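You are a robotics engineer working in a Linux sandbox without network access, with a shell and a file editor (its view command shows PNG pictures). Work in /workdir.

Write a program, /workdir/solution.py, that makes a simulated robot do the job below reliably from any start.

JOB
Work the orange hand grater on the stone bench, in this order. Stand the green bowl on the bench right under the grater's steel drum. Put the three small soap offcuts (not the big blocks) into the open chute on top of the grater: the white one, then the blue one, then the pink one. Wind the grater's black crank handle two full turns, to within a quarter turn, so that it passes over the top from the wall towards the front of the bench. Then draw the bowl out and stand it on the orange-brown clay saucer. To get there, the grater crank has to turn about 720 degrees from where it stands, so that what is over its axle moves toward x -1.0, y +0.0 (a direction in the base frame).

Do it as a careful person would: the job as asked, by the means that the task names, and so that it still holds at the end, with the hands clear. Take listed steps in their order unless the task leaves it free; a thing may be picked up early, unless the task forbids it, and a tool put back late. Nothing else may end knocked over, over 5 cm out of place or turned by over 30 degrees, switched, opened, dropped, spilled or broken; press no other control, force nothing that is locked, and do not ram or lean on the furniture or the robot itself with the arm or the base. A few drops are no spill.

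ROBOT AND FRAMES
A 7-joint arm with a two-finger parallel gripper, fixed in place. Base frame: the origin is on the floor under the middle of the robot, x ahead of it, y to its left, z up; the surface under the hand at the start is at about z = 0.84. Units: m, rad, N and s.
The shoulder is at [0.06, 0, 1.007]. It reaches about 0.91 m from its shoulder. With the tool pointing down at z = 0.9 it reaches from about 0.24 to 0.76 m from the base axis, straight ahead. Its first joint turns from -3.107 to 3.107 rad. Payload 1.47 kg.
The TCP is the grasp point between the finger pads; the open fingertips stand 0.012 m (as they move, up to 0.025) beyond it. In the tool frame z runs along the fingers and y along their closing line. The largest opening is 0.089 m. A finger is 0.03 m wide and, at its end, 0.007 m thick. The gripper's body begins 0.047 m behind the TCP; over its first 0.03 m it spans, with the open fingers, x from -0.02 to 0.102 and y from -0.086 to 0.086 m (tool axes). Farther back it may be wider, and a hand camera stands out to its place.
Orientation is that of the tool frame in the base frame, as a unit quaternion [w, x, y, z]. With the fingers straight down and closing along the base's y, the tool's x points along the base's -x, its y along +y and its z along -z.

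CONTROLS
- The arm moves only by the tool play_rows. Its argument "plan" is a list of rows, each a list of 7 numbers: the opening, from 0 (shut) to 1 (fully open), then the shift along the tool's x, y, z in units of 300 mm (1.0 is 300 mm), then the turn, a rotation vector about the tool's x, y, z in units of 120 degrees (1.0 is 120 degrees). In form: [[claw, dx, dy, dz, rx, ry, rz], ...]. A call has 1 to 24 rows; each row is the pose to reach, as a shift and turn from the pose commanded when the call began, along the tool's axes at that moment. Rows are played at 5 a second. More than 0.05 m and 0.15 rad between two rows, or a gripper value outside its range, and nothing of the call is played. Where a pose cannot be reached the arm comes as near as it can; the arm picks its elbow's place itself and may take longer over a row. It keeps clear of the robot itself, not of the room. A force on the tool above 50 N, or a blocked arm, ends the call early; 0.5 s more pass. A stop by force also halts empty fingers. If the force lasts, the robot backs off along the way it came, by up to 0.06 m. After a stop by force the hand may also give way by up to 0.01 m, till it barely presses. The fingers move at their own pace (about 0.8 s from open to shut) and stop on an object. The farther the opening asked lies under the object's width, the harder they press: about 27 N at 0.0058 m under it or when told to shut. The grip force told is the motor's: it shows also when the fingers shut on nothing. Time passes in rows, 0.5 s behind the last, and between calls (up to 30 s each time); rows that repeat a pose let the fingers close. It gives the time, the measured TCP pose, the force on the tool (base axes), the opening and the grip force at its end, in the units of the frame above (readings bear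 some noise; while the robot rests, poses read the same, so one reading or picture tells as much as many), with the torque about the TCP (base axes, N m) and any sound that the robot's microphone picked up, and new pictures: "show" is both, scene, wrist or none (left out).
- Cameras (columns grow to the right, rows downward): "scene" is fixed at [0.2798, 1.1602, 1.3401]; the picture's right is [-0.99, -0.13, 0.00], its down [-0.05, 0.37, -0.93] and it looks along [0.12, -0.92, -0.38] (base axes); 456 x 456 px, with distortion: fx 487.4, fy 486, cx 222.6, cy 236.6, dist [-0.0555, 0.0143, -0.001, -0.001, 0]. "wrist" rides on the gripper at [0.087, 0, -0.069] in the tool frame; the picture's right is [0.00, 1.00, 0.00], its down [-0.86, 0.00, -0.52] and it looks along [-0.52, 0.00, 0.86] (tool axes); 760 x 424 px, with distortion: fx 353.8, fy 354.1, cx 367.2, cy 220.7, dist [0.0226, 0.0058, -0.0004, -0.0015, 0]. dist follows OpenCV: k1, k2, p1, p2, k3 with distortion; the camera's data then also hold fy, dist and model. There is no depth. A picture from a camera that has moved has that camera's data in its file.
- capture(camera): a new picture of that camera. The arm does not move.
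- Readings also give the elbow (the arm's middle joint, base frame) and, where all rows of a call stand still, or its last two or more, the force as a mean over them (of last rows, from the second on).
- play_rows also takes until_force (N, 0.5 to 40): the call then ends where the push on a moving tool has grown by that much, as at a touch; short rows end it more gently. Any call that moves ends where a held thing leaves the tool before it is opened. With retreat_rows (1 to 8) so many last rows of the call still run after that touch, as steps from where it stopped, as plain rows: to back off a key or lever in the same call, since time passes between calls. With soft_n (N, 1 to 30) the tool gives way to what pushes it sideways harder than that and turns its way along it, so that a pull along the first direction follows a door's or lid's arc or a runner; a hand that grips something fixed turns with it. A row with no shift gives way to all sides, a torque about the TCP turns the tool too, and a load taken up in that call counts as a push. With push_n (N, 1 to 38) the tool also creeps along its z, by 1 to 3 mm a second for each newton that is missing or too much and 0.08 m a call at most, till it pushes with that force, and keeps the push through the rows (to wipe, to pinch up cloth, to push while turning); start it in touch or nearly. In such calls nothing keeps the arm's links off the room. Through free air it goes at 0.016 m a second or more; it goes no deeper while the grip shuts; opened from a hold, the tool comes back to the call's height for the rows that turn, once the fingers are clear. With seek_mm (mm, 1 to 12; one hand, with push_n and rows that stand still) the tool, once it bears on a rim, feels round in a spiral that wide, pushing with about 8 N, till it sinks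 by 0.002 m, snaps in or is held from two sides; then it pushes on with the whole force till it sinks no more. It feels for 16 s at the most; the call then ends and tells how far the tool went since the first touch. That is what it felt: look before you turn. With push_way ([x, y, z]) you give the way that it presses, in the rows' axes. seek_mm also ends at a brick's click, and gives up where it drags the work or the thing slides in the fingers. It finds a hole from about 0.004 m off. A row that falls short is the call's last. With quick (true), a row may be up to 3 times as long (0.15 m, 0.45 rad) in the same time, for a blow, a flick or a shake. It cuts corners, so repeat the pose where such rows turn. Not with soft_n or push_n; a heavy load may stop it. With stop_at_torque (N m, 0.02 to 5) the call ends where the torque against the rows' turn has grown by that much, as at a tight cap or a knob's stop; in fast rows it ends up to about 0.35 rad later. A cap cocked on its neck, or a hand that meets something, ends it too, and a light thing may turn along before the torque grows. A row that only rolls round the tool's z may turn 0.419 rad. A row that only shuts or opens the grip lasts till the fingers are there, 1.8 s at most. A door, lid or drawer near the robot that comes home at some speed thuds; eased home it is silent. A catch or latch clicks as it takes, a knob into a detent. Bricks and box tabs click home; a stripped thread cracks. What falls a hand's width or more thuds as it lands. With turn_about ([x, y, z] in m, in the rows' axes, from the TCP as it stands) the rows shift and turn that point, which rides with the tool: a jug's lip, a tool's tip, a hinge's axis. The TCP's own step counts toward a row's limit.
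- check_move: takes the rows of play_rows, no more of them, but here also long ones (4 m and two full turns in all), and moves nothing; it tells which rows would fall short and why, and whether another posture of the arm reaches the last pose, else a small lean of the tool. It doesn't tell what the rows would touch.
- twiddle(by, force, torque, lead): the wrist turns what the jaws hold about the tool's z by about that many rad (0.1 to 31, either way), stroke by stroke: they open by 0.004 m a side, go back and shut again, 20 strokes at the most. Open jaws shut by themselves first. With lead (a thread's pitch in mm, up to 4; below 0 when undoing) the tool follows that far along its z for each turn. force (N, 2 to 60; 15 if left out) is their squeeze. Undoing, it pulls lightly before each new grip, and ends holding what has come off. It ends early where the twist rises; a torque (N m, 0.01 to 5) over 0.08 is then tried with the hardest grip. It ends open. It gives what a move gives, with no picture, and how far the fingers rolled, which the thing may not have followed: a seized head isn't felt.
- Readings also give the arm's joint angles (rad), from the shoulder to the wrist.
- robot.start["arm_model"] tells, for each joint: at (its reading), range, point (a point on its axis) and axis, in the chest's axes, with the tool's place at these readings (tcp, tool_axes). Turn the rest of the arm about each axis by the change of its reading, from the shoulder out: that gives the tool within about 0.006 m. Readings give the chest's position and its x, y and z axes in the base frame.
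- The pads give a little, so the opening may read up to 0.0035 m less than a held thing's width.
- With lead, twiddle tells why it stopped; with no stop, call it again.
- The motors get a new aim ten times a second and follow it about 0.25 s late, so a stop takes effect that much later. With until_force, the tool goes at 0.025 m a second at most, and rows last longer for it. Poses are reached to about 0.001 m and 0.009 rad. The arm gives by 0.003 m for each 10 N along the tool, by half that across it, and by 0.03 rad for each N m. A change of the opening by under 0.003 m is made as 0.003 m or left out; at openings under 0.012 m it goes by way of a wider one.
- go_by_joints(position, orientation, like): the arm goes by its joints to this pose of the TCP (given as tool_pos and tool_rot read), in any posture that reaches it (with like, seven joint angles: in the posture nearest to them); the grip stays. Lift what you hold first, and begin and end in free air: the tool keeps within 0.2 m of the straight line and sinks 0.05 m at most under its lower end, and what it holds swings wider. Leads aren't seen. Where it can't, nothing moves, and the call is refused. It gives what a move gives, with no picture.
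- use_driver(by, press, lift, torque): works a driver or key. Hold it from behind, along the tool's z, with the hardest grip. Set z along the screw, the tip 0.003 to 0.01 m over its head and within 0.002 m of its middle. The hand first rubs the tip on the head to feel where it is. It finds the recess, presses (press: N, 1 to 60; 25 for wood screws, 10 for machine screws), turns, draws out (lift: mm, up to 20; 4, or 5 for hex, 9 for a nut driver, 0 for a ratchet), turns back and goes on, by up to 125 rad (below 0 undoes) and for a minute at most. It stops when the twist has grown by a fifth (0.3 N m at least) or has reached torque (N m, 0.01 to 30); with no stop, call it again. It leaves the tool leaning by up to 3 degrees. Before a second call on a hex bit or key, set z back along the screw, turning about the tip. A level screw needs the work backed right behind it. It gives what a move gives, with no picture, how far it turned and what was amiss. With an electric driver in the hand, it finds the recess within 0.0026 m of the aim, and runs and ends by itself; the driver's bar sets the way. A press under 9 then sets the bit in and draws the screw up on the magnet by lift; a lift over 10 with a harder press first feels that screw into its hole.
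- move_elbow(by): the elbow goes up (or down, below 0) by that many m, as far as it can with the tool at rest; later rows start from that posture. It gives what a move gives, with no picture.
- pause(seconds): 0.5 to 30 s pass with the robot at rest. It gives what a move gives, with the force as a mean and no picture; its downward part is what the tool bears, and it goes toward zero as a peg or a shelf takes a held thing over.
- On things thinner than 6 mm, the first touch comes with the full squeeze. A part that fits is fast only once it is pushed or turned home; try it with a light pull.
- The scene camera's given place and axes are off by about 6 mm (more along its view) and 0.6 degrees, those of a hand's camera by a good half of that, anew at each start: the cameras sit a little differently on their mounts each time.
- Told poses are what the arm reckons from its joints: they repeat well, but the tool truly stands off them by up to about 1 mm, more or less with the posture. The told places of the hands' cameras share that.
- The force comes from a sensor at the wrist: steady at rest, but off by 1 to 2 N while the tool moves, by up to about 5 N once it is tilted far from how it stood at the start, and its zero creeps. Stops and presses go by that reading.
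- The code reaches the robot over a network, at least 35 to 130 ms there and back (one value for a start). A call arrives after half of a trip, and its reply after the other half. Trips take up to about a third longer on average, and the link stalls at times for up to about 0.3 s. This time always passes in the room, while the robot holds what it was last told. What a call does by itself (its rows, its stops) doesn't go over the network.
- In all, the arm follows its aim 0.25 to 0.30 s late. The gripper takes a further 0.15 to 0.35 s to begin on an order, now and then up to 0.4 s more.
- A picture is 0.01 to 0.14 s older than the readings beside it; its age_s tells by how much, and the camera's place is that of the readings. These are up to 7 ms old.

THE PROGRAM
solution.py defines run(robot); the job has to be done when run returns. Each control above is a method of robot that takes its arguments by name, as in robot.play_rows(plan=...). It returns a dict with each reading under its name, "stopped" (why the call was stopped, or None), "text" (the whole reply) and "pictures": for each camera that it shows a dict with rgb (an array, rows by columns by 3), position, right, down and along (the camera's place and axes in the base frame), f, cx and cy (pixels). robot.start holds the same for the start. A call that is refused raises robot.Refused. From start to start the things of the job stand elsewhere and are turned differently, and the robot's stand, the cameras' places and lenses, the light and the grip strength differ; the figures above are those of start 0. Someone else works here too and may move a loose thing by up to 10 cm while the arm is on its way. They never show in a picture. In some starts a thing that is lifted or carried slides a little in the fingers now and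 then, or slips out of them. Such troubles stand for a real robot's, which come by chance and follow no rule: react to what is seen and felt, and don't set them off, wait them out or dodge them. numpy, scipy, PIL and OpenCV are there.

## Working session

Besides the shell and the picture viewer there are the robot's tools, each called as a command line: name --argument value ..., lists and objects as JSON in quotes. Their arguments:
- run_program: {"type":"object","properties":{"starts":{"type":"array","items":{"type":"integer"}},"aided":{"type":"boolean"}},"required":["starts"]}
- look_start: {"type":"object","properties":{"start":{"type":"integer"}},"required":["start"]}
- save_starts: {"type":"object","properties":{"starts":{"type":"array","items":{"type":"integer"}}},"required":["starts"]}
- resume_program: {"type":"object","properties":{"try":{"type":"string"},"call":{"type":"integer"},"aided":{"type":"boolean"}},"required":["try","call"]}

Start 0 reads:
t: 0.0
tool_pos: [0.3036, -0.1029, 1.305]
tool_rot: [0.0, 0.001, 1.0, -0.002]
ft_force: [0.0, 0.0, 0.0]
torque: [0.0, 0.0, 0.0]
opening: 0.089
grasp_force: 0.1
joint angles: [-0.635, -0.372, 0.136, 1.356, 0.056, 2.152, 2.665]
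elbow: [0.0181, 0.0401, 1.2988]
chest position: [0.0, -0.0001, 1.0071]
chest axes: [[1.0, 0.0004, 0.0], [-0.0004, 1.0, 0.0], [0.0, 0.0, 1.0]]
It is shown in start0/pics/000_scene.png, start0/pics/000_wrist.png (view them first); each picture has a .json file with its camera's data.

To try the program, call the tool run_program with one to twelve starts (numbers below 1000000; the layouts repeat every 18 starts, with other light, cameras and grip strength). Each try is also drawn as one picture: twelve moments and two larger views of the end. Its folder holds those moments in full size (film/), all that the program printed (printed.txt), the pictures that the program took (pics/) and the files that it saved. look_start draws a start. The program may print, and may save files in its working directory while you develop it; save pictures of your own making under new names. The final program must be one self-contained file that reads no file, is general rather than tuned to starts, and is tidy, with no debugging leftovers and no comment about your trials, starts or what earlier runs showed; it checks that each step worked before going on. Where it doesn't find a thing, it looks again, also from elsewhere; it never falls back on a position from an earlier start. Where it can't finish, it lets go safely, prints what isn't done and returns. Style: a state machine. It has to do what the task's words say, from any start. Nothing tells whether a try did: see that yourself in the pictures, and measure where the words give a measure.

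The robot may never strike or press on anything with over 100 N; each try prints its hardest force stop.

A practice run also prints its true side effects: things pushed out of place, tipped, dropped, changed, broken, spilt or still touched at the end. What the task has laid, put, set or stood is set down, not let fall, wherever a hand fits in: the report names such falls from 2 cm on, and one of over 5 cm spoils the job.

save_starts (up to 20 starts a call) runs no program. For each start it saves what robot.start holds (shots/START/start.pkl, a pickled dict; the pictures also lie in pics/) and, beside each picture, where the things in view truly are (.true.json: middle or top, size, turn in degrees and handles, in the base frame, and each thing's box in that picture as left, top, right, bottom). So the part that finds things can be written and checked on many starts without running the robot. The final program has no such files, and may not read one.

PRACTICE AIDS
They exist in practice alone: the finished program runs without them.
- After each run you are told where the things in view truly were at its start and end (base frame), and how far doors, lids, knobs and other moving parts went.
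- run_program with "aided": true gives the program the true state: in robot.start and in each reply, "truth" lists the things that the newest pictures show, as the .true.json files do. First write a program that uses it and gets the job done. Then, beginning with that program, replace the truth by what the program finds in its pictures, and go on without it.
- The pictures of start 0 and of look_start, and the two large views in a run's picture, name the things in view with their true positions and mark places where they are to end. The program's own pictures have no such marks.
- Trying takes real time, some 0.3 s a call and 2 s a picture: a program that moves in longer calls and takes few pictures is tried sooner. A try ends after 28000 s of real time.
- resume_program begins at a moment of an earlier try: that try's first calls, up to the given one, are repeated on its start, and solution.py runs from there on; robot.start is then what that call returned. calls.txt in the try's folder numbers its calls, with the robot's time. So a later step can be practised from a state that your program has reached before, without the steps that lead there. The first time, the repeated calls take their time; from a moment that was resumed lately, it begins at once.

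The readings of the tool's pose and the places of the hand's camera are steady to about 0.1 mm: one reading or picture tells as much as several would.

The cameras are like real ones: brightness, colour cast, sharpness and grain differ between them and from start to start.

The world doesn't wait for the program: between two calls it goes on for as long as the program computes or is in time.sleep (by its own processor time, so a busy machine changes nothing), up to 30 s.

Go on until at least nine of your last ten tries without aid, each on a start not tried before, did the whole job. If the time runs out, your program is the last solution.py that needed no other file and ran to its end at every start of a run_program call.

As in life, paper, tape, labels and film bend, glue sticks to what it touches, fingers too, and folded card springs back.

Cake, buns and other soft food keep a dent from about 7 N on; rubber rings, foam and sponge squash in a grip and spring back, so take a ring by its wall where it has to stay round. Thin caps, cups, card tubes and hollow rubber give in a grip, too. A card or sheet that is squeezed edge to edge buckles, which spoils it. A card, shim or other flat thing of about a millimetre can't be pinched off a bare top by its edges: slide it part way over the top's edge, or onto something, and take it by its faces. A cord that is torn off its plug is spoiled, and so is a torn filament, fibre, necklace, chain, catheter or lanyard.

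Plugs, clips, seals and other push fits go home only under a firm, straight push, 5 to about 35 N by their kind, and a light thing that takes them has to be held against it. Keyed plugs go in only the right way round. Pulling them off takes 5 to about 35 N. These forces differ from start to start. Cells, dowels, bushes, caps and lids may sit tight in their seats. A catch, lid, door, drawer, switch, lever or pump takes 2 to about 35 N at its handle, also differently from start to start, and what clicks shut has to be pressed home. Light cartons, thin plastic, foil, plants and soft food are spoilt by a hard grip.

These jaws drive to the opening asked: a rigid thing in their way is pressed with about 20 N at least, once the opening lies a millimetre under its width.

```bash
cd /workdir; ls -laR . | head -50; cat start0/pics/*.json; nproc; free -g; python3 -V
```

```text
.:
total 16
drwxr-xr-x  4 agent agent 4096 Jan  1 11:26 .
drwxr-xr-x 22 root  root  4096 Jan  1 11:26 ..
drwxr-xr-x  2 agent agent 4096 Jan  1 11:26 pics
drwxr-xr-x  3 agent agent 4096 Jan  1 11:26 start0

./pics:
total 8
drwxr-xr-x 2 agent agent 4096 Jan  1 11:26 .
drwxr-xr-x 4 agent agent 4096 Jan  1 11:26 ..

./start0:
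total 12
drwxr-xr-x 3 agent agent 4096 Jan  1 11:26 .
drwxr-xr-x 4 agent agent 4096 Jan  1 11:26 ..
drwxr-xr-x 2 agent agent 4096 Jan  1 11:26 pics

./start0/pics:
total 740
drwxr-xr-x 2 agent agent   4096 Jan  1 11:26 .
drwxr-xr-x 3 agent agent   4096 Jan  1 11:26 ..
-rw-r--r-- 1 agent agent    276 Jan  1  1970 000_scene.json
-rw-r--r-- 1 agent agent 317591 Jan  1  1970 000_scene.png
-rw-r--r-- 1 agent agent    275 Jan  1  1970 000_wrist.json
-rw-r--r-- 1 agent agent 419435 Jan  1  1970 000_wrist.png
{"position": [0.2798, 1.1602, 1.3401], "right": [-0.9913, -0.1318, 0.0], "down": [-0.0497, 0.3737, -0.9262], "along": [0.1221, -0.9181, -0.377], "f": 487.4, "cx": 222.6, "cy": 236.6, "fy": 486.0, "dist": [-0.0555, 0.0143, -0.001, -0.001, 0], "model": "radial", "age_s": 0.054}{"position": [0.2173, -0.1029, 1.374], "right": [0.002, 1.0, -0.0007], "down": [0.8553, -0.0014, 0.5183], "along": [0.5183, -0.0016, -0.8553], "f": 353.8, "cx": 367.2, "cy": 220.7, "fy": 354.1, "dist": [0.0226, 0.0058, -0.0004, -0.0015, 0], "model": "radial", "age_s": 0.023}2
               total        used        free      shared  buff/cache   available
Mem:               3           0           3           0           0           3
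Swap:              0           0           0
Python 3.13.15
```

View /workdir/start0/pics/000_scene.png

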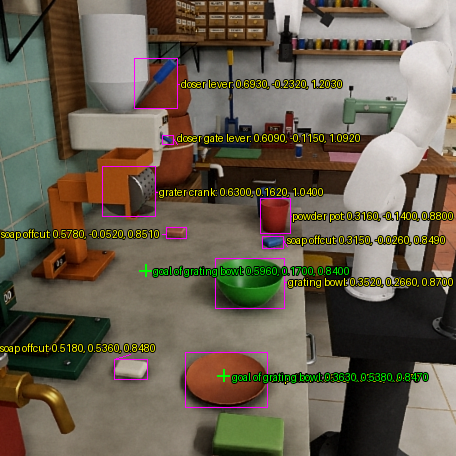

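View /workdir/start0/pics/000_wrist.png

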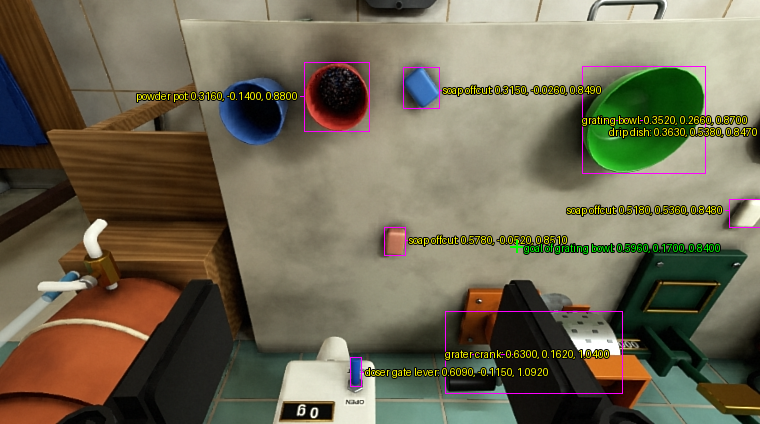

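save_starts --starts '[0,1,2,3,4,5,6,7,8,9,10,11,12,13,14,15,16,17]'

```text
shots/0: start.pkl, pics/000_scene.true.json, pics/000_wrist.true.json
shots/1: start.pkl, pics/000_scene.true.json, pics/000_wrist.true.json
shots/2: start.pkl, pics/000_scene.true.json, pics/000_wrist.true.json
shots/3: start.pkl, pics/000_scene.true.json, pics/000_wrist.true.json
shots/4: start.pkl, pics/000_scene.true.json, pics/000_wrist.true.json
shots/5: start.pkl, pics/000_scene.true.json, pics/000_wrist.true.json
shots/6: start.pkl, pics/000_scene.true.json, pics/000_wrist.true.json
shots/7: start.pkl, pics/000_scene.true.json, pics/000_wrist.true.json
shots/8: start.pkl, pics/000_scene.true.json, pics/000_wrist.true.json
shots/9: start.pkl, pics/000_scene.true.json, pics/000_wrist.true.json
shots/10: start.pkl, pics/000_scene.true.json, pics/000_wrist.true.json
shots/11: start.pkl, pics/000_scene.true.json, pics/000_wrist.true.json
shots/12: start.pkl, pics/000_scene.true.json, pics/000_wrist.true.json
shots/13: start.pkl, pics/000_scene.true.json, pics/000_wrist.true.json
shots/14: start.pkl, pics/000_scene.true.json, pics/000_wrist.true.json
shots/15: start.pkl, pics/000_scene.true.json, pics/000_wrist.true.json
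shots/16: start.pkl, pics/000_scene.true.json, pics/000_wrist.true.json
shots/17: start.pkl, pics/000_scene.true.json, pics/000_wrist.true.json
```

```bash
cd /workdir; ls -R shots/0; cat shots/0/pics/*.true.json; python3 -c "
import pickle,numpy as np
d=pickle.load(open('shots/0/start.pkl','rb'))
for k,v in d.items():
    if k=='pictures':
        for c,p in v.items():
            print(c,{a:(b.shape if hasattr(b,'shape') and b.size>10 else b) for a,b in p.items()})
    else: print(k,v)
"
```

```text
shots/0:
pics
start.pkl

shots/0/pics:
000_scene.json
000_scene.png
000_scene.true.json
000_wrist.json
000_wrist.png
000_wrist.true.json
{"time_s": 0.0, "things": [{"name": "grating bowl", "centre": [0.352, 0.266, 0.87], "size": [0.14, 0.136, 0.061], "yaw": -150.0, "tilt": 0, "foot_top_z": [0.84, 0.901], "box": [215, 258, 284, 308]}, {"name": "grater bowl spot", "top": [0.596, 0.17, 0.84], "size": [0.16, 0.16], "yaw": 90.0}, {"name": "soap offcut", "centre": [0.518, 0.536, 0.848], "size": [0.05, 0.034, 0.016], "yaw": 177.0, "tilt": 0, "foot_top_z": [0.84, 0.856], "box": [114, 359, 147, 379]}, {"name": "soap offcut", "centre": [0.315, -0.026, 0.849], "size": [0.05, 0.034, 0.019], "yaw": -140.0, "tilt": 0, "foot_top_z": [0.84, 0.859], "box": [262, 236, 283, 248]}, {"name": "soap offcut", "centre": [0.578, -0.052, 0.851], "size": [0.05, 0.034, 0.022], "yaw": -5.0, "tilt": 0, "foot_top_z": [0.84, 0.862], "box": [166, 227, 186, 238]}, {"name": "grater crank", "centre": [0.63, 0.162, 1.04], "handles": [[0.706, 0.053, 1.04]], "moves": "turns", "axis": [0.0, -1.0, 0.0], "pivot": [0.626, 0.112, 1.04], "now": -0.0, "shut_open": [0.0, 360.0], "box": [102, 166, 155, 216]}, {"name": "drip dish", "centre": [0.363, 0.538, 0.847], "size": [0.128, 0.125, 0.014], "yaw": 167.0, "tilt": 0, "foot_top_z":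 [0.84, 0.854], "box": [185, 352, 267, 407]}, {"name": "doser gate lever", "centre": [0.609, -0.115, 1.092], "handles": [[0.603, -0.115, 1.089]], "moves": "turns", "axis": [0.0, 1.0, 0.0], "pivot": [0.626, -0.115, 1.102], "now": -0.0, "shut_open": [0.0, 60.0], "box": [162, 135, 173, 144]}, {"name": "doser lever", "centre": [0.693, -0.232, 1.203], "handles": [[0.637, -0.232, 1.259]], "moves": "turns", "axis": [0.0, -1.0, 0.0], "pivot": [0.796, -0.232, 1.1], "now": -0.0, "shut_open": [0.0, 46.0], "box": [134, 58, 177, 108]}, {"name": "powder pot", "centre": [0.316, -0.14, 0.88], "size": [0.08, 0.078, 0.08], "yaw": 90.0, "tilt": 0, "foot_top_z": [0.84, 0.92], "box": [260, 198, 290, 233]}]}{"time_s": 0.0, "things": [{"name": "grating bowl", "centre": [0.352, 0.266, 0.87], "size": [0.14, 0.136, 0.061], "yaw": -150.0, "tilt": 0, "foot_top_z": [0.84, 0.901], "box": [582, 66, 705, 173]}, {"name": "grater bowl spot", "top": [0.596, 0.17, 0.84], "size": [0.16, 0.16], "yaw": 90.0}, {"name": "soap offcut", "centre": [0.518, 0.536, 0.848], "size": [0.05, 0.034, 0.016], "yaw": 177.0, "tilt": 0, "foot_top_z": [0.84, 0.856], "box": [729, 199, 769, 227]}, {"name": "soap offcut", "centre": [0.315, -0.026, 0.849], "size": [0.05, 0.034, 0.019], "yaw": -140.0, "tilt": 0, "foot_top_z": [0.84, 0.859], "box": [403, 67, 439, 108]}, {"name": "soap offcut", "centre": [0.578, -0.052, 0.851], "size": [0.05, 0.034, 0.022], "yaw": -5.0, "tilt": 0, "foot_top_z": [0.84, 0.862], "box": [384, 227, 405, 255]}, {"name": "grater crank", "centre": [0.63, 0.162, 1.04], "handles": [[0.706, 0.053, 1.04]], "moves": "turns", "axis": [0.0, -1.0, 0.0], "pivot": [0.626, 0.112, 1.04], "now": -0.0, "shut_open": [0.0, 360.0], "box": [445, 311, 622, 393]}, {"name": "drip dish", "centre": [0.363, 0.538, 0.847], "size": [0.128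, 0.125, 0.014], "yaw": 167.0, "tilt": 0, "foot_top_z": [0.84, 0.854], "box": [760, 106, 778, 161]}, {"name": "doser gate lever", "centre": [0.609, -0.115, 1.092], "handles": [[0.603, -0.115, 1.089]], "moves": "turns", "axis": [0.0, 1.0, 0.0], "pivot": [0.626, -0.115, 1.102], "now": -0.0, "shut_open": [0.0, 60.0], "box": [350, 357, 361, 386]}, {"name": "doser lever", "centre": [0.693, -0.232, 1.203], "handles": [[0.637, -0.232, 1.259]], "moves": "turns", "axis": [0.0, -1.0, 0.0], "pivot": [0.796, -0.232, 1.1], "now": -0.0, "shut_open": [0.0, 46.0]}, {"name": "powder pot", "centre": [0.316, -0.14, 0.88], "size": [0.08, 0.078, 0.08], "yaw": 90.0, "tilt": 0, "foot_top_z": [0.84, 0.92], "box": [304, 62, 369, 131]}]}stopped None
text t: 0.0
tool_pos: [0.3036, -0.1029, 1.305]
tool_rot: [0.0, 0.001, 1.0, -0.002]
ft_force: [0.0, 0.0, 0.0]
torque: [0.0, 0.0, 0.0]
opening: 0.089
grasp_force: 0.1
joint angles: [-0.635, -0.372, 0.136, 1.356, 0.056, 2.152, 2.665]
elbow: [0.0181, 0.0401, 1.2988]
chest position: [0.0, -0.0001, 1.0071]
chest axes: [[1.0, 0.0004, 0.0], [-0.0004, 1.0, 0.0], [0.0, 0.0, 1.0]]
t 0.0
tool_pos [0.3036, -0.1029, 1.305]
tool_rot [0.0, 0.001, 1.0, -0.002]
ft_force [0.0, 0.0, 0.0]
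torque [0.0, 0.0, 0.0]
opening 0.089
grasp_force 0.1
joint angles [-0.635, -0.372, 0.136, 1.356, 0.056, 2.152, 2.665]
elbow [0.0181, 0.0401, 1.2988]
chest position [0.0, -0.0001, 1.0071]
chest axes [[1.0, 0.0004, 0.0], [-0.0004, 1.0, 0.0], [0.0, 0.0, 1.0]]
scene {'position': array([0.2798, 1.1602, 1.3401]), 'right': array([-0.9913, -0.1318,  0.    ]), 'down': array([-0.0497,  0.3737, -0.9262]), 'along': array([ 0.1221, -0.9181, -0.377 ]), 'f': 487.4, 'cx': 222.6, 'cy': 236.6, 'fy': 486.0, 'dist': array([-0.0555,  0.0143, -0.001 , -0.001 ,  0.    ]), 'model': 'radial', 'age_s': 0.054, 'rgb': (456, 456, 3)}
wrist {'position': array([ 0.2173, -0.1029,  1.374 ]), 'right': array([ 2.e-03,  1.e+00, -7.e-04]), 'down': array([ 0.8553, -0.0014,  0.5183]), 'along': array([ 0.5183, -0.0016, -0.8553]), 'f': 353.8, 'cx': 367.2, 'cy': 220.7, 'fy': 354.1, 'dist': array([ 0.0226,  0.0058, -0.0004, -0.0015,  0.    ]), 'model': 'radial', 'age_s': 0.023, 'rgb': (424, 760, 3)}
arm_model {'at': [-0.63547, -0.37193, 0.13614, 1.3563, 0.05637, 2.15129, 2.66564], 'range': [[-3.05433, 3.05433], [-2.02458, 2.05949], [-3.05433, 3.05433], [-0.05236, 3.15905], [-3.05433, 3.05433], [-1.65806, 3.10669], [-3.05433, 3.05433]], 'point': [[0.06, 0.0, 0.0], [0.06, 0.0, 0.0], [-0.0257, 0.0632, 0.273], [0.0175, 0.0402, 0.2919], [0.236, -0.0673, 0.5449], [0.236, -0.0673, 0.5449], [0.3036, -0.1025, 0.448]], 'axis': [[0.0, 0.0, 1.0], [0.5936, 0.8048, 0.0], [-0.2925, 0.2157, 0.9316], [0.4863, 0.8724, -0.0493], [0.7423, -0.3827, 0.5501], [0.4596, 0.8881, -0.0023], [0.0006, -0.003, -1.0]], 'slides': [False, False, False, False, False, False, False], 'tcp': [0.3037, -0.103, 0.2982], 'tool_axes': [[-1.0, 0.0015, -0.0006], [0.0016, 1.0, -0.003], [0.0006, -0.003, -1.0]]}
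```

```bash
cd /workdir; cat > /tmp/m.py <<'E'
import pickle,numpy as np,json,cv2
S=[];W=[]
for i in range(18):
    d=pickle.load(open(f'shots/{i}/start.pkl','rb'))
    s=d['pictures']['scene'];w=d['pictures']['wrist']
    print('==',i,d['tool_pos'],d['tool_rot'],d['chest position'],d['chest axes'][0],'cam',s['position'],s['along'],s['rgb'].shape,s['f'],w['rgb'].shape,w['f'])
    T={}
    for c in('scene','wrist'):
        for t in json.load(open(f'shots/{i}/pics/000_{c}.true.json'))['things']:
            t.pop('box',None); T[json.dumps(t)]=t
    for t in T.values():
        print('   ',t['name'],t.get('centre',t.get('top')),t.get('size',''),t.get('yaw',''),t.get('handles',''),t.get('pivot',''),t.get('axis',''),t.get('now',''))
E
python3 /tmp/m.py
```

```text
== 0 [0.3036, -0.1029, 1.305] [0.0, 0.001, 1.0, -0.002] [0.0, -0.0001, 1.0071] [1.0, 0.0004, 0.0] cam [0.2798 1.1602 1.3401] [ 0.1221 -0.9181 -0.377 ] (456, 456, 3) 487.4 (424, 760, 3) 353.8
    grating bowl [0.352, 0.266, 0.87] [0.14, 0.136, 0.061] -150.0    
    grater bowl spot [0.596, 0.17, 0.84] [0.16, 0.16] 90.0    
    soap offcut [0.518, 0.536, 0.848] [0.05, 0.034, 0.016] 177.0    
    soap offcut [0.315, -0.026, 0.849] [0.05, 0.034, 0.019] -140.0    
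    soap offcut [0.578, -0.052, 0.851] [0.05, 0.034, 0.022] -5.0    
    grater crank [0.63, 0.162, 1.04]   [[0.706, 0.053, 1.04]] [0.626, 0.112, 1.04] [0.0, -1.0, 0.0] -0.0
    drip dish [0.363, 0.538, 0.847] [0.128, 0.125, 0.014] 167.0    
    doser gate lever [0.609, -0.115, 1.092]   [[0.603, -0.115, 1.089]] [0.626, -0.115, 1.102] [0.0, 1.0, 0.0] -0.0
    doser lever [0.693, -0.232, 1.203]   [[0.637, -0.232, 1.259]] [0.796, -0.232, 1.1] [0.0, -1.0, 0.0] -0.0
    powder pot [0.316, -0.14, 0.88] [0.08, 0.078, 0.08] 90.0    
== 1 [0.2512, 0.1988, 1.3042] [-0.001, -0.001, 1.0, 0.0] [-0.0, 0.0, 1.0069] [1.0, 0.0004, 0.0] cam [0.4918 1.0609 1.344 ] [-0.0633 -0.9121 -0.4051] (456, 456, 3) 423.8 (424, 760, 3) 353.8
    grating bowl [0.327, 0.214, 0.87] [0.14, 0.136, 0.061] -33.0    
    grater bowl spot [0.596, 0.22, 0.84] [0.16, 0.16] 90.0    
    soap offcut [0.567, 0.533, 0.848] [0.05, 0.034, 0.016] 96.0    
    grater chute [0.626, 0.22, 1.089] [0.106, 0.074] 90.0    
    soap offcut [0.394, -0.105, 0.849] [0.05, 0.034, 0.019] -3.0    
    soap offcut [0.438, -0.175, 0.851] [0.05, 0.034, 0.022] -12.0    
    grater crank [0.63, 0.212, 1.04]   [[0.706, 0.103, 1.04]] [0.626, 0.162, 1.04] [0.0, -1.0, 0.0] -0.0
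    drip dish [0.353, 0.418, 0.847] [0.128, 0.125, 0.014] -153.0    
== 2 [0.1674, 0.2735, 1.348] [0.0, 0.0, 1.0, -0.001] [-0.0, 0.0001, 1.007] [1.0, 0.0004, 0.0] cam [0.3488 1.041  1.3947] [ 0.0597 -0.8993 -0.4332] (456, 456, 3) 452.5 (424, 760, 3) 353.8
    grating bowl [0.307, 0.161, 0.87] [0.14, 0.136, 0.061] -11.0    
    grater bowl spot [0.596, 0.17, 0.84] [0.16, 0.16] 90.0    
    soap offcut [0.433, 0.489, 0.848] [0.05, 0.034, 0.016] 19.0    
    grater chute [0.626, 0.17, 1.089] [0.106, 0.074] 90.0    
    soap offcut [0.342, -0.031, 0.849] [0.05, 0.034, 0.019] 101.0    
    soap offcut [0.463, -0.094, 0.851] [0.05, 0.034, 0.022] -102.0    
    grater crank [0.63, 0.162, 1.04]   [[0.706, 0.053, 1.04]] [0.626, 0.112, 1.04] [0.0, -1.0, 0.0] -0.0
    drip dish [0.329, 0.359, 0.847] [0.128, 0.125, 0.014] -54.0    
== 3 [0.2995, 0.1146, 1.3045] [-0.001, 0.001, 1.0, -0.001] [0.0002, 0.0001, 1.007] [1.0, -0.0002, 0.0] cam [1.2246 0.4248 1.3287] [-0.7709 -0.5173 -0.3715] (456, 456, 3) 446.4 (424, 760, 3) 353.8
    grating bowl [0.441, 0.101, 0.87] [0.14, 0.136, 0.061] 134.0    
    grater bowl spot [0.506, -0.266, 0.84] [0.16, 0.16] 45.0    
    soap offcut [0.6, 0.07, 0.848] [0.05, 0.034, 0.016] 150.0    
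    grater chute [0.527, -0.287, 1.089] [0.106, 0.074] 45.0    
    soap offcut [0.288, -0.226, 0.849] [0.05, 0.034, 0.019] -64.0    
    soap offcut [0.378, -0.002, 0.851] [0.05, 0.034, 0.022] 142.0    
    grater crank [0.525, -0.296, 1.04]   [[0.501, -0.426, 1.04]] [0.486, -0.328, 1.04] [-0.71, -0.71, 0.0] -0.0
    drip dish [0.669, 0.201, 0.847] [0.128, 0.125, 0.014] -151.0    
== 4 [0.1249, -0.2958, 1.3053] [-0.003, -0.001, 1.0, -0.001] [-0.0, 0.0002, 1.0069] [1.0, 0.0, 0.0] cam [ 1.2642 -0.4799  1.3338] [-0.9264  0.0839 -0.3671] (456, 456, 3) 432.6 (424, 760, 3) 353.8
    grating bowl [0.418, -0.3, 0.87] [0.14, 0.136, 0.061] -16.0    
    grater bowl spot [0.27, -0.596, 0.84] [0.16, 0.16] 0.0    
    soap offcut [0.372, -0.549, 0.848] [0.05, 0.034, 0.016] -53.0    
    grater chute [0.27, -0.626, 1.089] [0.106, 0.074] 0.0    
    soap offcut [0.218, -0.411, 0.849] [0.05, 0.034, 0.019] 174.0    
    soap offcut [-0.005, -0.466, 0.851] [0.05, 0.034, 0.022] 153.0    
    grater crank [0.262, -0.63, 1.04]   [[0.153, -0.706, 1.04]] [0.212, -0.626, 1.04] [-1.0, 0.0, 0.0] -0.0
    drip dish [0.659, -0.309, 0.847] [0.128, 0.125, 0.014] -153.0    
    doser gate lever [-0.015, -0.609, 1.092]   [[-0.015, -0.603, 1.089]] [-0.015, -0.626, 1.102] [1.0, 0.0, 0.0] -0.0
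== 5 [0.1769, -0.2671, 1.3048] [0.0, 0.0, 1.0, 0.0] [-0.0001, 0.0, 1.0071] [1.0, -0.0002, 0.0] cam [1.2537 0.347  1.3942] [-0.7688 -0.5071 -0.3897] (456, 456, 3) 415.0 (424, 760, 3) 353.8
    grating bowl [0.439, -0.067, 0.87] [0.14, 0.136, 0.061] 24.0    
    grater bowl spot [0.577, -0.337, 0.84] [0.16, 0.16] 45.0    
    soap offcut [0.514, -0.262, 0.848] [0.05, 0.034, 0.016] 74.0    
    grater chute [0.598, -0.358, 1.089] [0.106, 0.074] 45.0    
    soap offcut [0.207, -0.269, 0.849] [0.05, 0.034, 0.019] 160.0    
    soap offcut [0.359, -0.344, 0.851] [0.05, 0.034, 0.022] -3.0    
    grater crank [0.596, -0.367, 1.04]   [[0.572, -0.497, 1.04]] [0.557, -0.399, 1.04] [-0.71, -0.71, 0.0] -0.0
    drip dish [0.632, 0.093, 0.847] [0.128, 0.125, 0.014] 130.0    
    doser gate lever [0.384, -0.547, 1.092]   [[0.381, -0.543, 1.089]] [0.397, -0.559, 1.102] [0.71, 0.71, 0.0] -0.0
    powder pot [0.16, -0.358, 0.88] [0.08, 0.078, 0.08] 45.0    
== 6 [0.1851, 0.2618, 1.305] [0.001, 0.0, 1.0, 0.0] [-0.0001, 0.0, 1.0068] [1.0, 0.0004, 0.0] cam [0.0677 1.9339 1.3616] [ 0.2093 -0.9551 -0.2098] (456, 456, 3) 589.4 (424, 760, 3) 353.8
    grating bowl [0.395, 0.379, 0.87] [0.14, 0.136, 0.061] -157.0    
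    grater bowl spot [0.596, 0.27, 0.84] [0.16, 0.16] 90.0    
    soap offcut [0.572, 0.417, 0.848] [0.05, 0.034, 0.016] 129.0    
    grater chute [0.626, 0.27, 1.089] [0.106, 0.074] 90.0    
    soap offcut [0.352, 0.232, 0.849] [0.05, 0.034, 0.019] 164.0    
    soap offcut [0.267, 0.266, 0.851] [0.05, 0.034, 0.022] -109.0    
    grater crank [0.63, 0.262, 1.04]   [[0.706, 0.153, 1.04]] [0.626, 0.212, 1.04] [0.0, -1.0, 0.0] -0.0
    drip dish [0.319, 0.603, 0.847] [0.128, 0.125, 0.014] -25.0    
== 7 [0.2957, -0.1244, 1.3044] [0.001, 0.002, 1.0, -0.001] [-0.0001, -0.0, 1.0071] [1.0, -0.0002, 0.0] cam [1.0777 0.3627 1.2228] [-0.7436 -0.6244 -0.2393] (456, 456, 3) 411.5 (424, 760, 3) 353.8
    grating bowl [0.429, -0.146, 0.87] [0.14, 0.136, 0.061] 78.0    
    grater bowl spot [0.542, -0.301, 0.84] [0.16, 0.16] 45.0    
    soap offcut [0.607, -0.084, 0.848] [0.05, 0.034, 0.016] -52.0    
    soap offcut [0.266, -0.314, 0.849] [0.05, 0.034, 0.019] 153.0    
    soap offcut [0.308, -0.067, 0.851] [0.05, 0.034, 0.022] 128.0    
    grater crank [0.56, -0.331, 1.04]   [[0.537, -0.462, 1.04]] [0.522, -0.364, 1.04] [-0.71, -0.71, 0.0] -0.0
    drip dish [0.533, 0.027, 0.847] [0.128, 0.125, 0.014] -138.0    
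    doser gate lever [0.349, -0.512, 1.092]   [[0.345, -0.508, 1.089]] [0.361, -0.524, 1.102] [0.71, 0.71, 0.0] -0.0
== 8 [0.2191, 0.2338, 1.3046] [0.0, 0.0, 1.0, 0.0] [-0.0001, -0.0, 1.0069] [1.0, 0.0, 0.0] cam [0.36   1.0498 1.326 ] [ 0.0755 -0.9227 -0.3779] (456, 456, 3) 427.8 (424, 760, 3) 353.8
    grating bowl [0.357, 0.21, 0.87] [0.14, 0.136, 0.061] 106.0    
    grater bowl spot [0.646, 0.17, 0.84] [0.16, 0.16] 90.0    
    soap offcut [0.579, 0.241, 0.848] [0.05, 0.034, 0.016] 112.0    
    grater chute [0.676, 0.17, 1.089] [0.106, 0.074] 90.0    
    soap offcut [0.387, 0.065, 0.849] [0.05, 0.034, 0.019] -10.0    
    soap offcut [0.407, -0.045, 0.851] [0.05, 0.034, 0.022] -103.0    
    grater crank [0.68, 0.162, 1.04]   [[0.756, 0.053, 1.04]] [0.676, 0.112, 1.04] [0.0, -1.0, 0.0] -0.0
    drip dish [0.368, 0.435, 0.847] [0.128, 0.125, 0.014] 127.0    
== 9 [0.2881, -0.1399, 1.3043] [0.0, 0.0, 1.0, 0.001] [0.0001, -0.0, 1.0069] [1.0, 0.0, 0.0] cam [1.2428 1.0263 1.3724] [-0.5378 -0.7918 -0.2894] (456, 456, 3) 589.4 (424, 760, 3) 353.8
    grating bowl [0.54, 0.098, 0.87] [0.14, 0.136, 0.061] 138.0    
    grater bowl spot [0.577, -0.266, 0.84] [0.16, 0.16] 45.0    
    soap offcut [0.654, -0.005, 0.848] [0.05, 0.034, 0.016] -82.0    
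    grater chute [0.598, -0.287, 1.089] [0.106, 0.074] 45.0    
    soap offcut [0.297, -0.088, 0.849] [0.05, 0.034, 0.019] 68.0    
    soap offcut [0.65, -0.265, 0.851] [0.05, 0.034, 0.022] -103.0    
    grater crank [0.596, -0.296, 1.04]   [[0.572, -0.426, 1.04]] [0.557, -0.328, 1.04] [-0.71, -0.71, 0.0] -0.0
    drip dish [0.722, 0.235, 0.847] [0.128, 0.125, 0.014] -125.0    
    doser gate lever [0.384, -0.476, 1.092]   [[0.381, -0.473, 1.089]] [0.397, -0.489, 1.102] [0.71, 0.71, 0.0] -0.0
== 10 [0.1887, -0.2587, 1.3054] [0.0, 0.0, 1.0, -0.001] [0.0001, -0.0001, 1.0069] [1.0, -0.0002, 0.0] cam [1.161  0.3349 1.3732] [-0.7558 -0.5275 -0.3879] (456, 456, 3) 399.1 (424, 760, 3) 353.8
    grating bowl [0.404, -0.05, 0.87] [0.14, 0.136, 0.061] 136.0    
    grater bowl spot [0.612, -0.231, 0.84] [0.16, 0.16] 45.0    
    soap offcut [0.559, -0.192, 0.848] [0.05, 0.034, 0.016] -133.0    
    grater chute [0.634, -0.252, 1.089] [0.106, 0.074] 45.0    
    soap offcut [0.322, -0.149, 0.849] [0.05, 0.034, 0.019] 87.0    
    soap offcut [0.413, -0.368, 0.851] [0.05, 0.034, 0.022] 80.0    
    grater crank [0.631, -0.261, 1.04]   [[0.607, -0.391, 1.04]] [0.592, -0.293, 1.04] [-0.71, -0.71, 0.0] -0.0
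    drip dish [0.544, 0.095, 0.847] [0.128, 0.125, 0.014] 169.0    
    doser gate lever [0.42, -0.441, 1.092]   [[0.416, -0.437, 1.089]] [0.432, -0.453, 1.102] [0.71, 0.71, 0.0] -0.0
    doser lever [0.396, -0.583, 1.203]   [[0.357, -0.544, 1.259]] [0.469, -0.656, 1.1] [-0.71, -0.71, 0.0] -0.0
    powder pot [0.195, -0.252, 0.88] [0.08, 0.078, 0.08] 45.0    
    powder cup [0.131, -0.344, 0.88] [0.08, 0.078, 0.08] 45.0    
== 11 [0.3181, -0.0382, 1.3051] [0.0, -0.001, 1.0, 0.0] [0.0, 0.0001, 1.007] [1.0, 0.0004, 0.0] cam [0.3594 1.039  1.349 ] [ 0.0624 -0.9099 -0.41  ] (456, 456, 3) 409.2 (424, 760, 3) 353.8
    grating bowl [0.387, 0.189, 0.87] [0.14, 0.136, 0.061] -175.0    
    grater bowl spot [0.646, 0.17, 0.84] [0.16, 0.16] 90.0    
    soap offcut [0.512, 0.289, 0.848] [0.05, 0.034, 0.016] -141.0    
    soap offcut [0.333, 0.044, 0.849] [0.05, 0.034, 0.019] 123.0    
    soap offcut [0.637, -0.115, 0.851] [0.05, 0.034, 0.022] -130.0    
    grater crank [0.68, 0.162, 1.04]   [[0.756, 0.053, 1.04]] [0.676, 0.112, 1.04] [0.0, -1.0, 0.0] -0.0
    drip dish [0.358, 0.47, 0.847] [0.128, 0.125, 0.014] -175.0    
    doser gate lever [0.659, -0.115, 1.092]   [[0.653, -0.115, 1.089]] [0.676, -0.115, 1.102] [0.0, 1.0, 0.0] -0.0
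    powder pot [0.366, -0.14, 0.88] [0.08, 0.078, 0.08] 90.0    
== 12 [0.2096, 0.3307, 1.3045] [0.0, 0.0, 1.0, 0.0] [-0.0002, -0.0001, 1.007] [1.0, 0.0004, 0.0] cam [ 0.0542 -0.5713  1.3363] [ 0.426   0.8334 -0.352 ] (456, 456, 3) 432.8 (424, 760, 3) 353.8
    grating bowl [0.362, 0.157, 0.87] [0.14, 0.136, 0.061] -65.0    
    grater bowl spot [0.646, 0.22, 0.84] [0.16, 0.16] 90.0    
    soap offcut [0.555, 0.105, 0.848] [0.05, 0.034, 0.016] 88.0    
    soap offcut [0.318, 0.016, 0.849] [0.05, 0.034, 0.019] 123.0    
    soap offcut [0.567, 0.208, 0.851] [0.05, 0.034, 0.022] -70.0    
    grater crank [0.68, 0.212, 1.04]   [[0.756, 0.103, 1.04]] [0.676, 0.162, 1.04] [0.0, -1.0, 0.0] -0.0
    drip dish [0.428, 0.408, 0.847] [0.128, 0.125, 0.014] -84.0    
== 13 [0.319, 0.0291, 1.3049] [0.0, -0.001, 1.0, 0.0] [0.0001, 0.0001, 1.0068] [1.0, 0.0004, 0.0] cam [0.4382 1.455  1.4364] [ 0.0277 -0.9462 -0.3224] (456, 456, 3) 589.4 (424, 760, 3) 353.8
    grating bowl [0.376, 0.409, 0.87] [0.14, 0.136, 0.061] 180.0    
    grater bowl spot [0.646, 0.22, 0.84] [0.16, 0.16] 90.0    
    soap offcut [0.586, 0.171, 0.848] [0.05, 0.034, 0.016] -112.0    
    grater chute [0.676, 0.22, 1.089] [0.106, 0.074] 90.0    
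    soap offcut [0.308, 0.041, 0.849] [0.05, 0.034, 0.019] -3.0    
    soap offcut [0.517, 0.242, 0.851] [0.05, 0.034, 0.022] -52.0    
    grater crank [0.68, 0.212, 1.04]   [[0.756, 0.103, 1.04]] [0.676, 0.162, 1.04] [0.0, -1.0, 0.0] -0.0
    drip dish [0.534, 0.44, 0.847] [0.128, 0.125, 0.014] 90.0    
    doser gate lever [0.659, -0.065, 1.092]   [[0.653, -0.065, 1.089]] [0.676, -0.065, 1.102] [0.0, 1.0, 0.0] -0.0
    powder pot [0.366, -0.09, 0.88] [0.08, 0.078, 0.08] 90.0    
== 14 [0.3025, -0.1053, 1.3055] [-0.001, -0.001, 1.0, -0.001] [0.0, 0.0, 1.0072] [1.0, 0.0004, 0.0] cam [0.4454 1.1463 1.3608] [ 5.000e-04 -9.103e-01 -4.139e-01] (456, 456, 3) 455.2 (424, 760, 3) 353.8
    grating bowl [0.354, 0.231, 0.87] [0.14, 0.136, 0.061] -121.0    
    grater bowl spot [0.646, 0.17, 0.84] [0.16, 0.16] 90.0    
    soap offcut [0.518, 0.294, 0.848] [0.05, 0.034, 0.016] -143.0    
    soap offcut [0.451, 0.0, 0.849] [0.05, 0.034, 0.019] -130.0    
    soap offcut [0.482, 0.102, 0.851] [0.05, 0.034, 0.022] 173.0    
    grater crank [0.68, 0.162, 1.04]   [[0.756, 0.053, 1.04]] [0.676, 0.112, 1.04] [0.0, -1.0, 0.0] -0.0
    drip dish [0.404, 0.554, 0.847] [0.128, 0.125, 0.014] -35.0    
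    doser gate lever [0.659, -0.115, 1.092]   [[0.653, -0.115, 1.089]] [0.676, -0.115, 1.102] [0.0, 1.0, 0.0] -0.0
    powder pot [0.366, -0.14, 0.88] [0.08, 0.078, 0.08] 90.0    
== 15 [0.2325, 0.2203, 1.3052] [0.0, 0.0, 1.0, 0.001] [0.0001, -0.0001, 1.007] [1.0, 0.0004, 0.0] cam [0.4861 1.0586 1.3763] [-0.0059 -0.8935 -0.4491] (456, 456, 3) 419.9 (424, 760, 3) 353.8
    grating bowl [0.414, 0.203, 0.87] [0.14, 0.136, 0.061] 139.0    
    grater bowl spot [0.646, 0.27, 0.84] [0.16, 0.16] 90.0    
    soap offcut [0.49, 0.559, 0.848] [0.05, 0.034, 0.016] -135.0    
    grater chute [0.676, 0.27, 1.089] [0.106, 0.074] 90.0    
    soap offcut [0.447, 0.016, 0.849] [0.05, 0.034, 0.019] -9.0    
    soap offcut [0.63, -0.122, 0.851] [0.05, 0.034, 0.022] -155.0    
    grater crank [0.68, 0.262, 1.04]   [[0.756, 0.153, 1.04]] [0.676, 0.212, 1.04] [0.0, -1.0, 0.0] -0.0
    drip dish [0.39, 0.42, 0.847] [0.128, 0.125, 0.014] -73.0    
== 16 [0.3155, -0.0554, 1.305] [0.0, 0.0, 1.0, 0.0] [-0.0, -0.0001, 1.007] [1.0, 0.0, 0.0] cam [0.4197 1.2088 1.4299] [-0.0308 -0.879  -0.4758] (456, 456, 3) 446.6 (424, 760, 3) 353.8
    grating bowl [0.367, 0.336, 0.87] [0.14, 0.136, 0.061] -163.0    
    grater bowl spot [0.596, 0.22, 0.84] [0.16, 0.16] 90.0    
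    soap offcut [0.515, 0.302, 0.848] [0.05, 0.034, 0.016] 4.0    
    soap offcut [0.324, 0.169, 0.849] [0.05, 0.034, 0.019] -171.0    
    soap offcut [0.397, 0.15, 0.851] [0.05, 0.034, 0.022] -107.0    
    grater crank [0.63, 0.212, 1.04]   [[0.706, 0.103, 1.04]] [0.626, 0.162, 1.04] [0.0, -1.0, 0.0] -0.0
    drip dish [0.314, 0.636, 0.847] [0.128, 0.125, 0.014] 119.0    
    doser gate lever [0.609, -0.065, 1.092]   [[0.603, -0.065, 1.089]] [0.626, -0.065, 1.102] [0.0, 1.0, 0.0] -0.0
    doser lever [0.693, -0.182, 1.203]   [[0.637, -0.182, 1.259]] [0.796, -0.182, 1.1] [0.0, -1.0, 0.0] -0.0
    powder pot [0.316, -0.09, 0.88] [0.08, 0.078, 0.08] 90.0    
== 17 [0.2307, -0.2233, 1.3047] [0.0, -0.001, 1.0, 0.0] [0.0001, -0.0001, 1.007] [1.0, -0.0002, 0.0] cam [1.0217 0.3207 1.2681] [-0.7581 -0.5742 -0.3092] (456, 456, 3) 385.4 (424, 760, 3) 353.8
    grating bowl [0.264, -0.115, 0.87] [0.14, 0.136, 0.061] -41.0    
    grater bowl spot [0.506, -0.266, 0.84] [0.16, 0.16] 45.0    
    soap offcut [0.711, -0.168, 0.848] [0.05, 0.034, 0.016] 114.0    
    grater chute [0.527, -0.287, 1.089] [0.106, 0.074] 45.0    
    soap offcut [0.167, -0.347, 0.849] [0.05, 0.034, 0.019] -103.0    
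    soap offcut [0.161, -0.441, 0.851] [0.05, 0.034, 0.022] -51.0    
    grater crank [0.525, -0.296, 1.04]   [[0.501, -0.426, 1.04]] [0.486, -0.328, 1.04] [-0.71, -0.71, 0.0] -0.0
    drip dish [0.473, 0.029, 0.847] [0.128, 0.125, 0.014] 29.0    
    doser gate lever [0.314, -0.476, 1.092]   [[0.31, -0.473, 1.089]] [0.326, -0.489, 1.102] [0.71, 0.71, 0.0] -0.0
    doser lever [0.29, -0.618, 1.203]   [[0.251, -0.579, 1.259]] [0.363, -0.692, 1.1] [-0.71, -0.71, 0.0] -0.0
```

```bash
cd /workdir; cat > /tmp/m.py <<'E'
import pickle,numpy as np,json,cv2
S=[];W=[]
for i in range(18):
    d=pickle.load(open(f'shots/{i}/start.pkl','rb'))
    s=d['pictures']['scene']['rgb'][...,::-1].copy();w=d['pictures']['wrist']['rgb'][...,::-1].copy()
    cv2.putText(s,str(i),(5,25),0,0.8,(0,255,255),2);cv2.putText(w,str(i),(5,25),0,0.8,(0,255,255),2)
    S.append(s);W.append(w)
for k in range(2):
    cv2.imwrite(f'/tmp/S{k}.png',np.vstack([np.hstack(S[9*k+3*r:9*k+3*r+3]) for r in range(3)]))
for k in range(3):
    cv2.imwrite(f'/tmp/W{k}.png',np.vstack([np.hstack(W[6*k+2*r:6*k+2*r+2]) for r in range(3)]))
E
python3 /tmp/m.py
```

```text
(no output)
```

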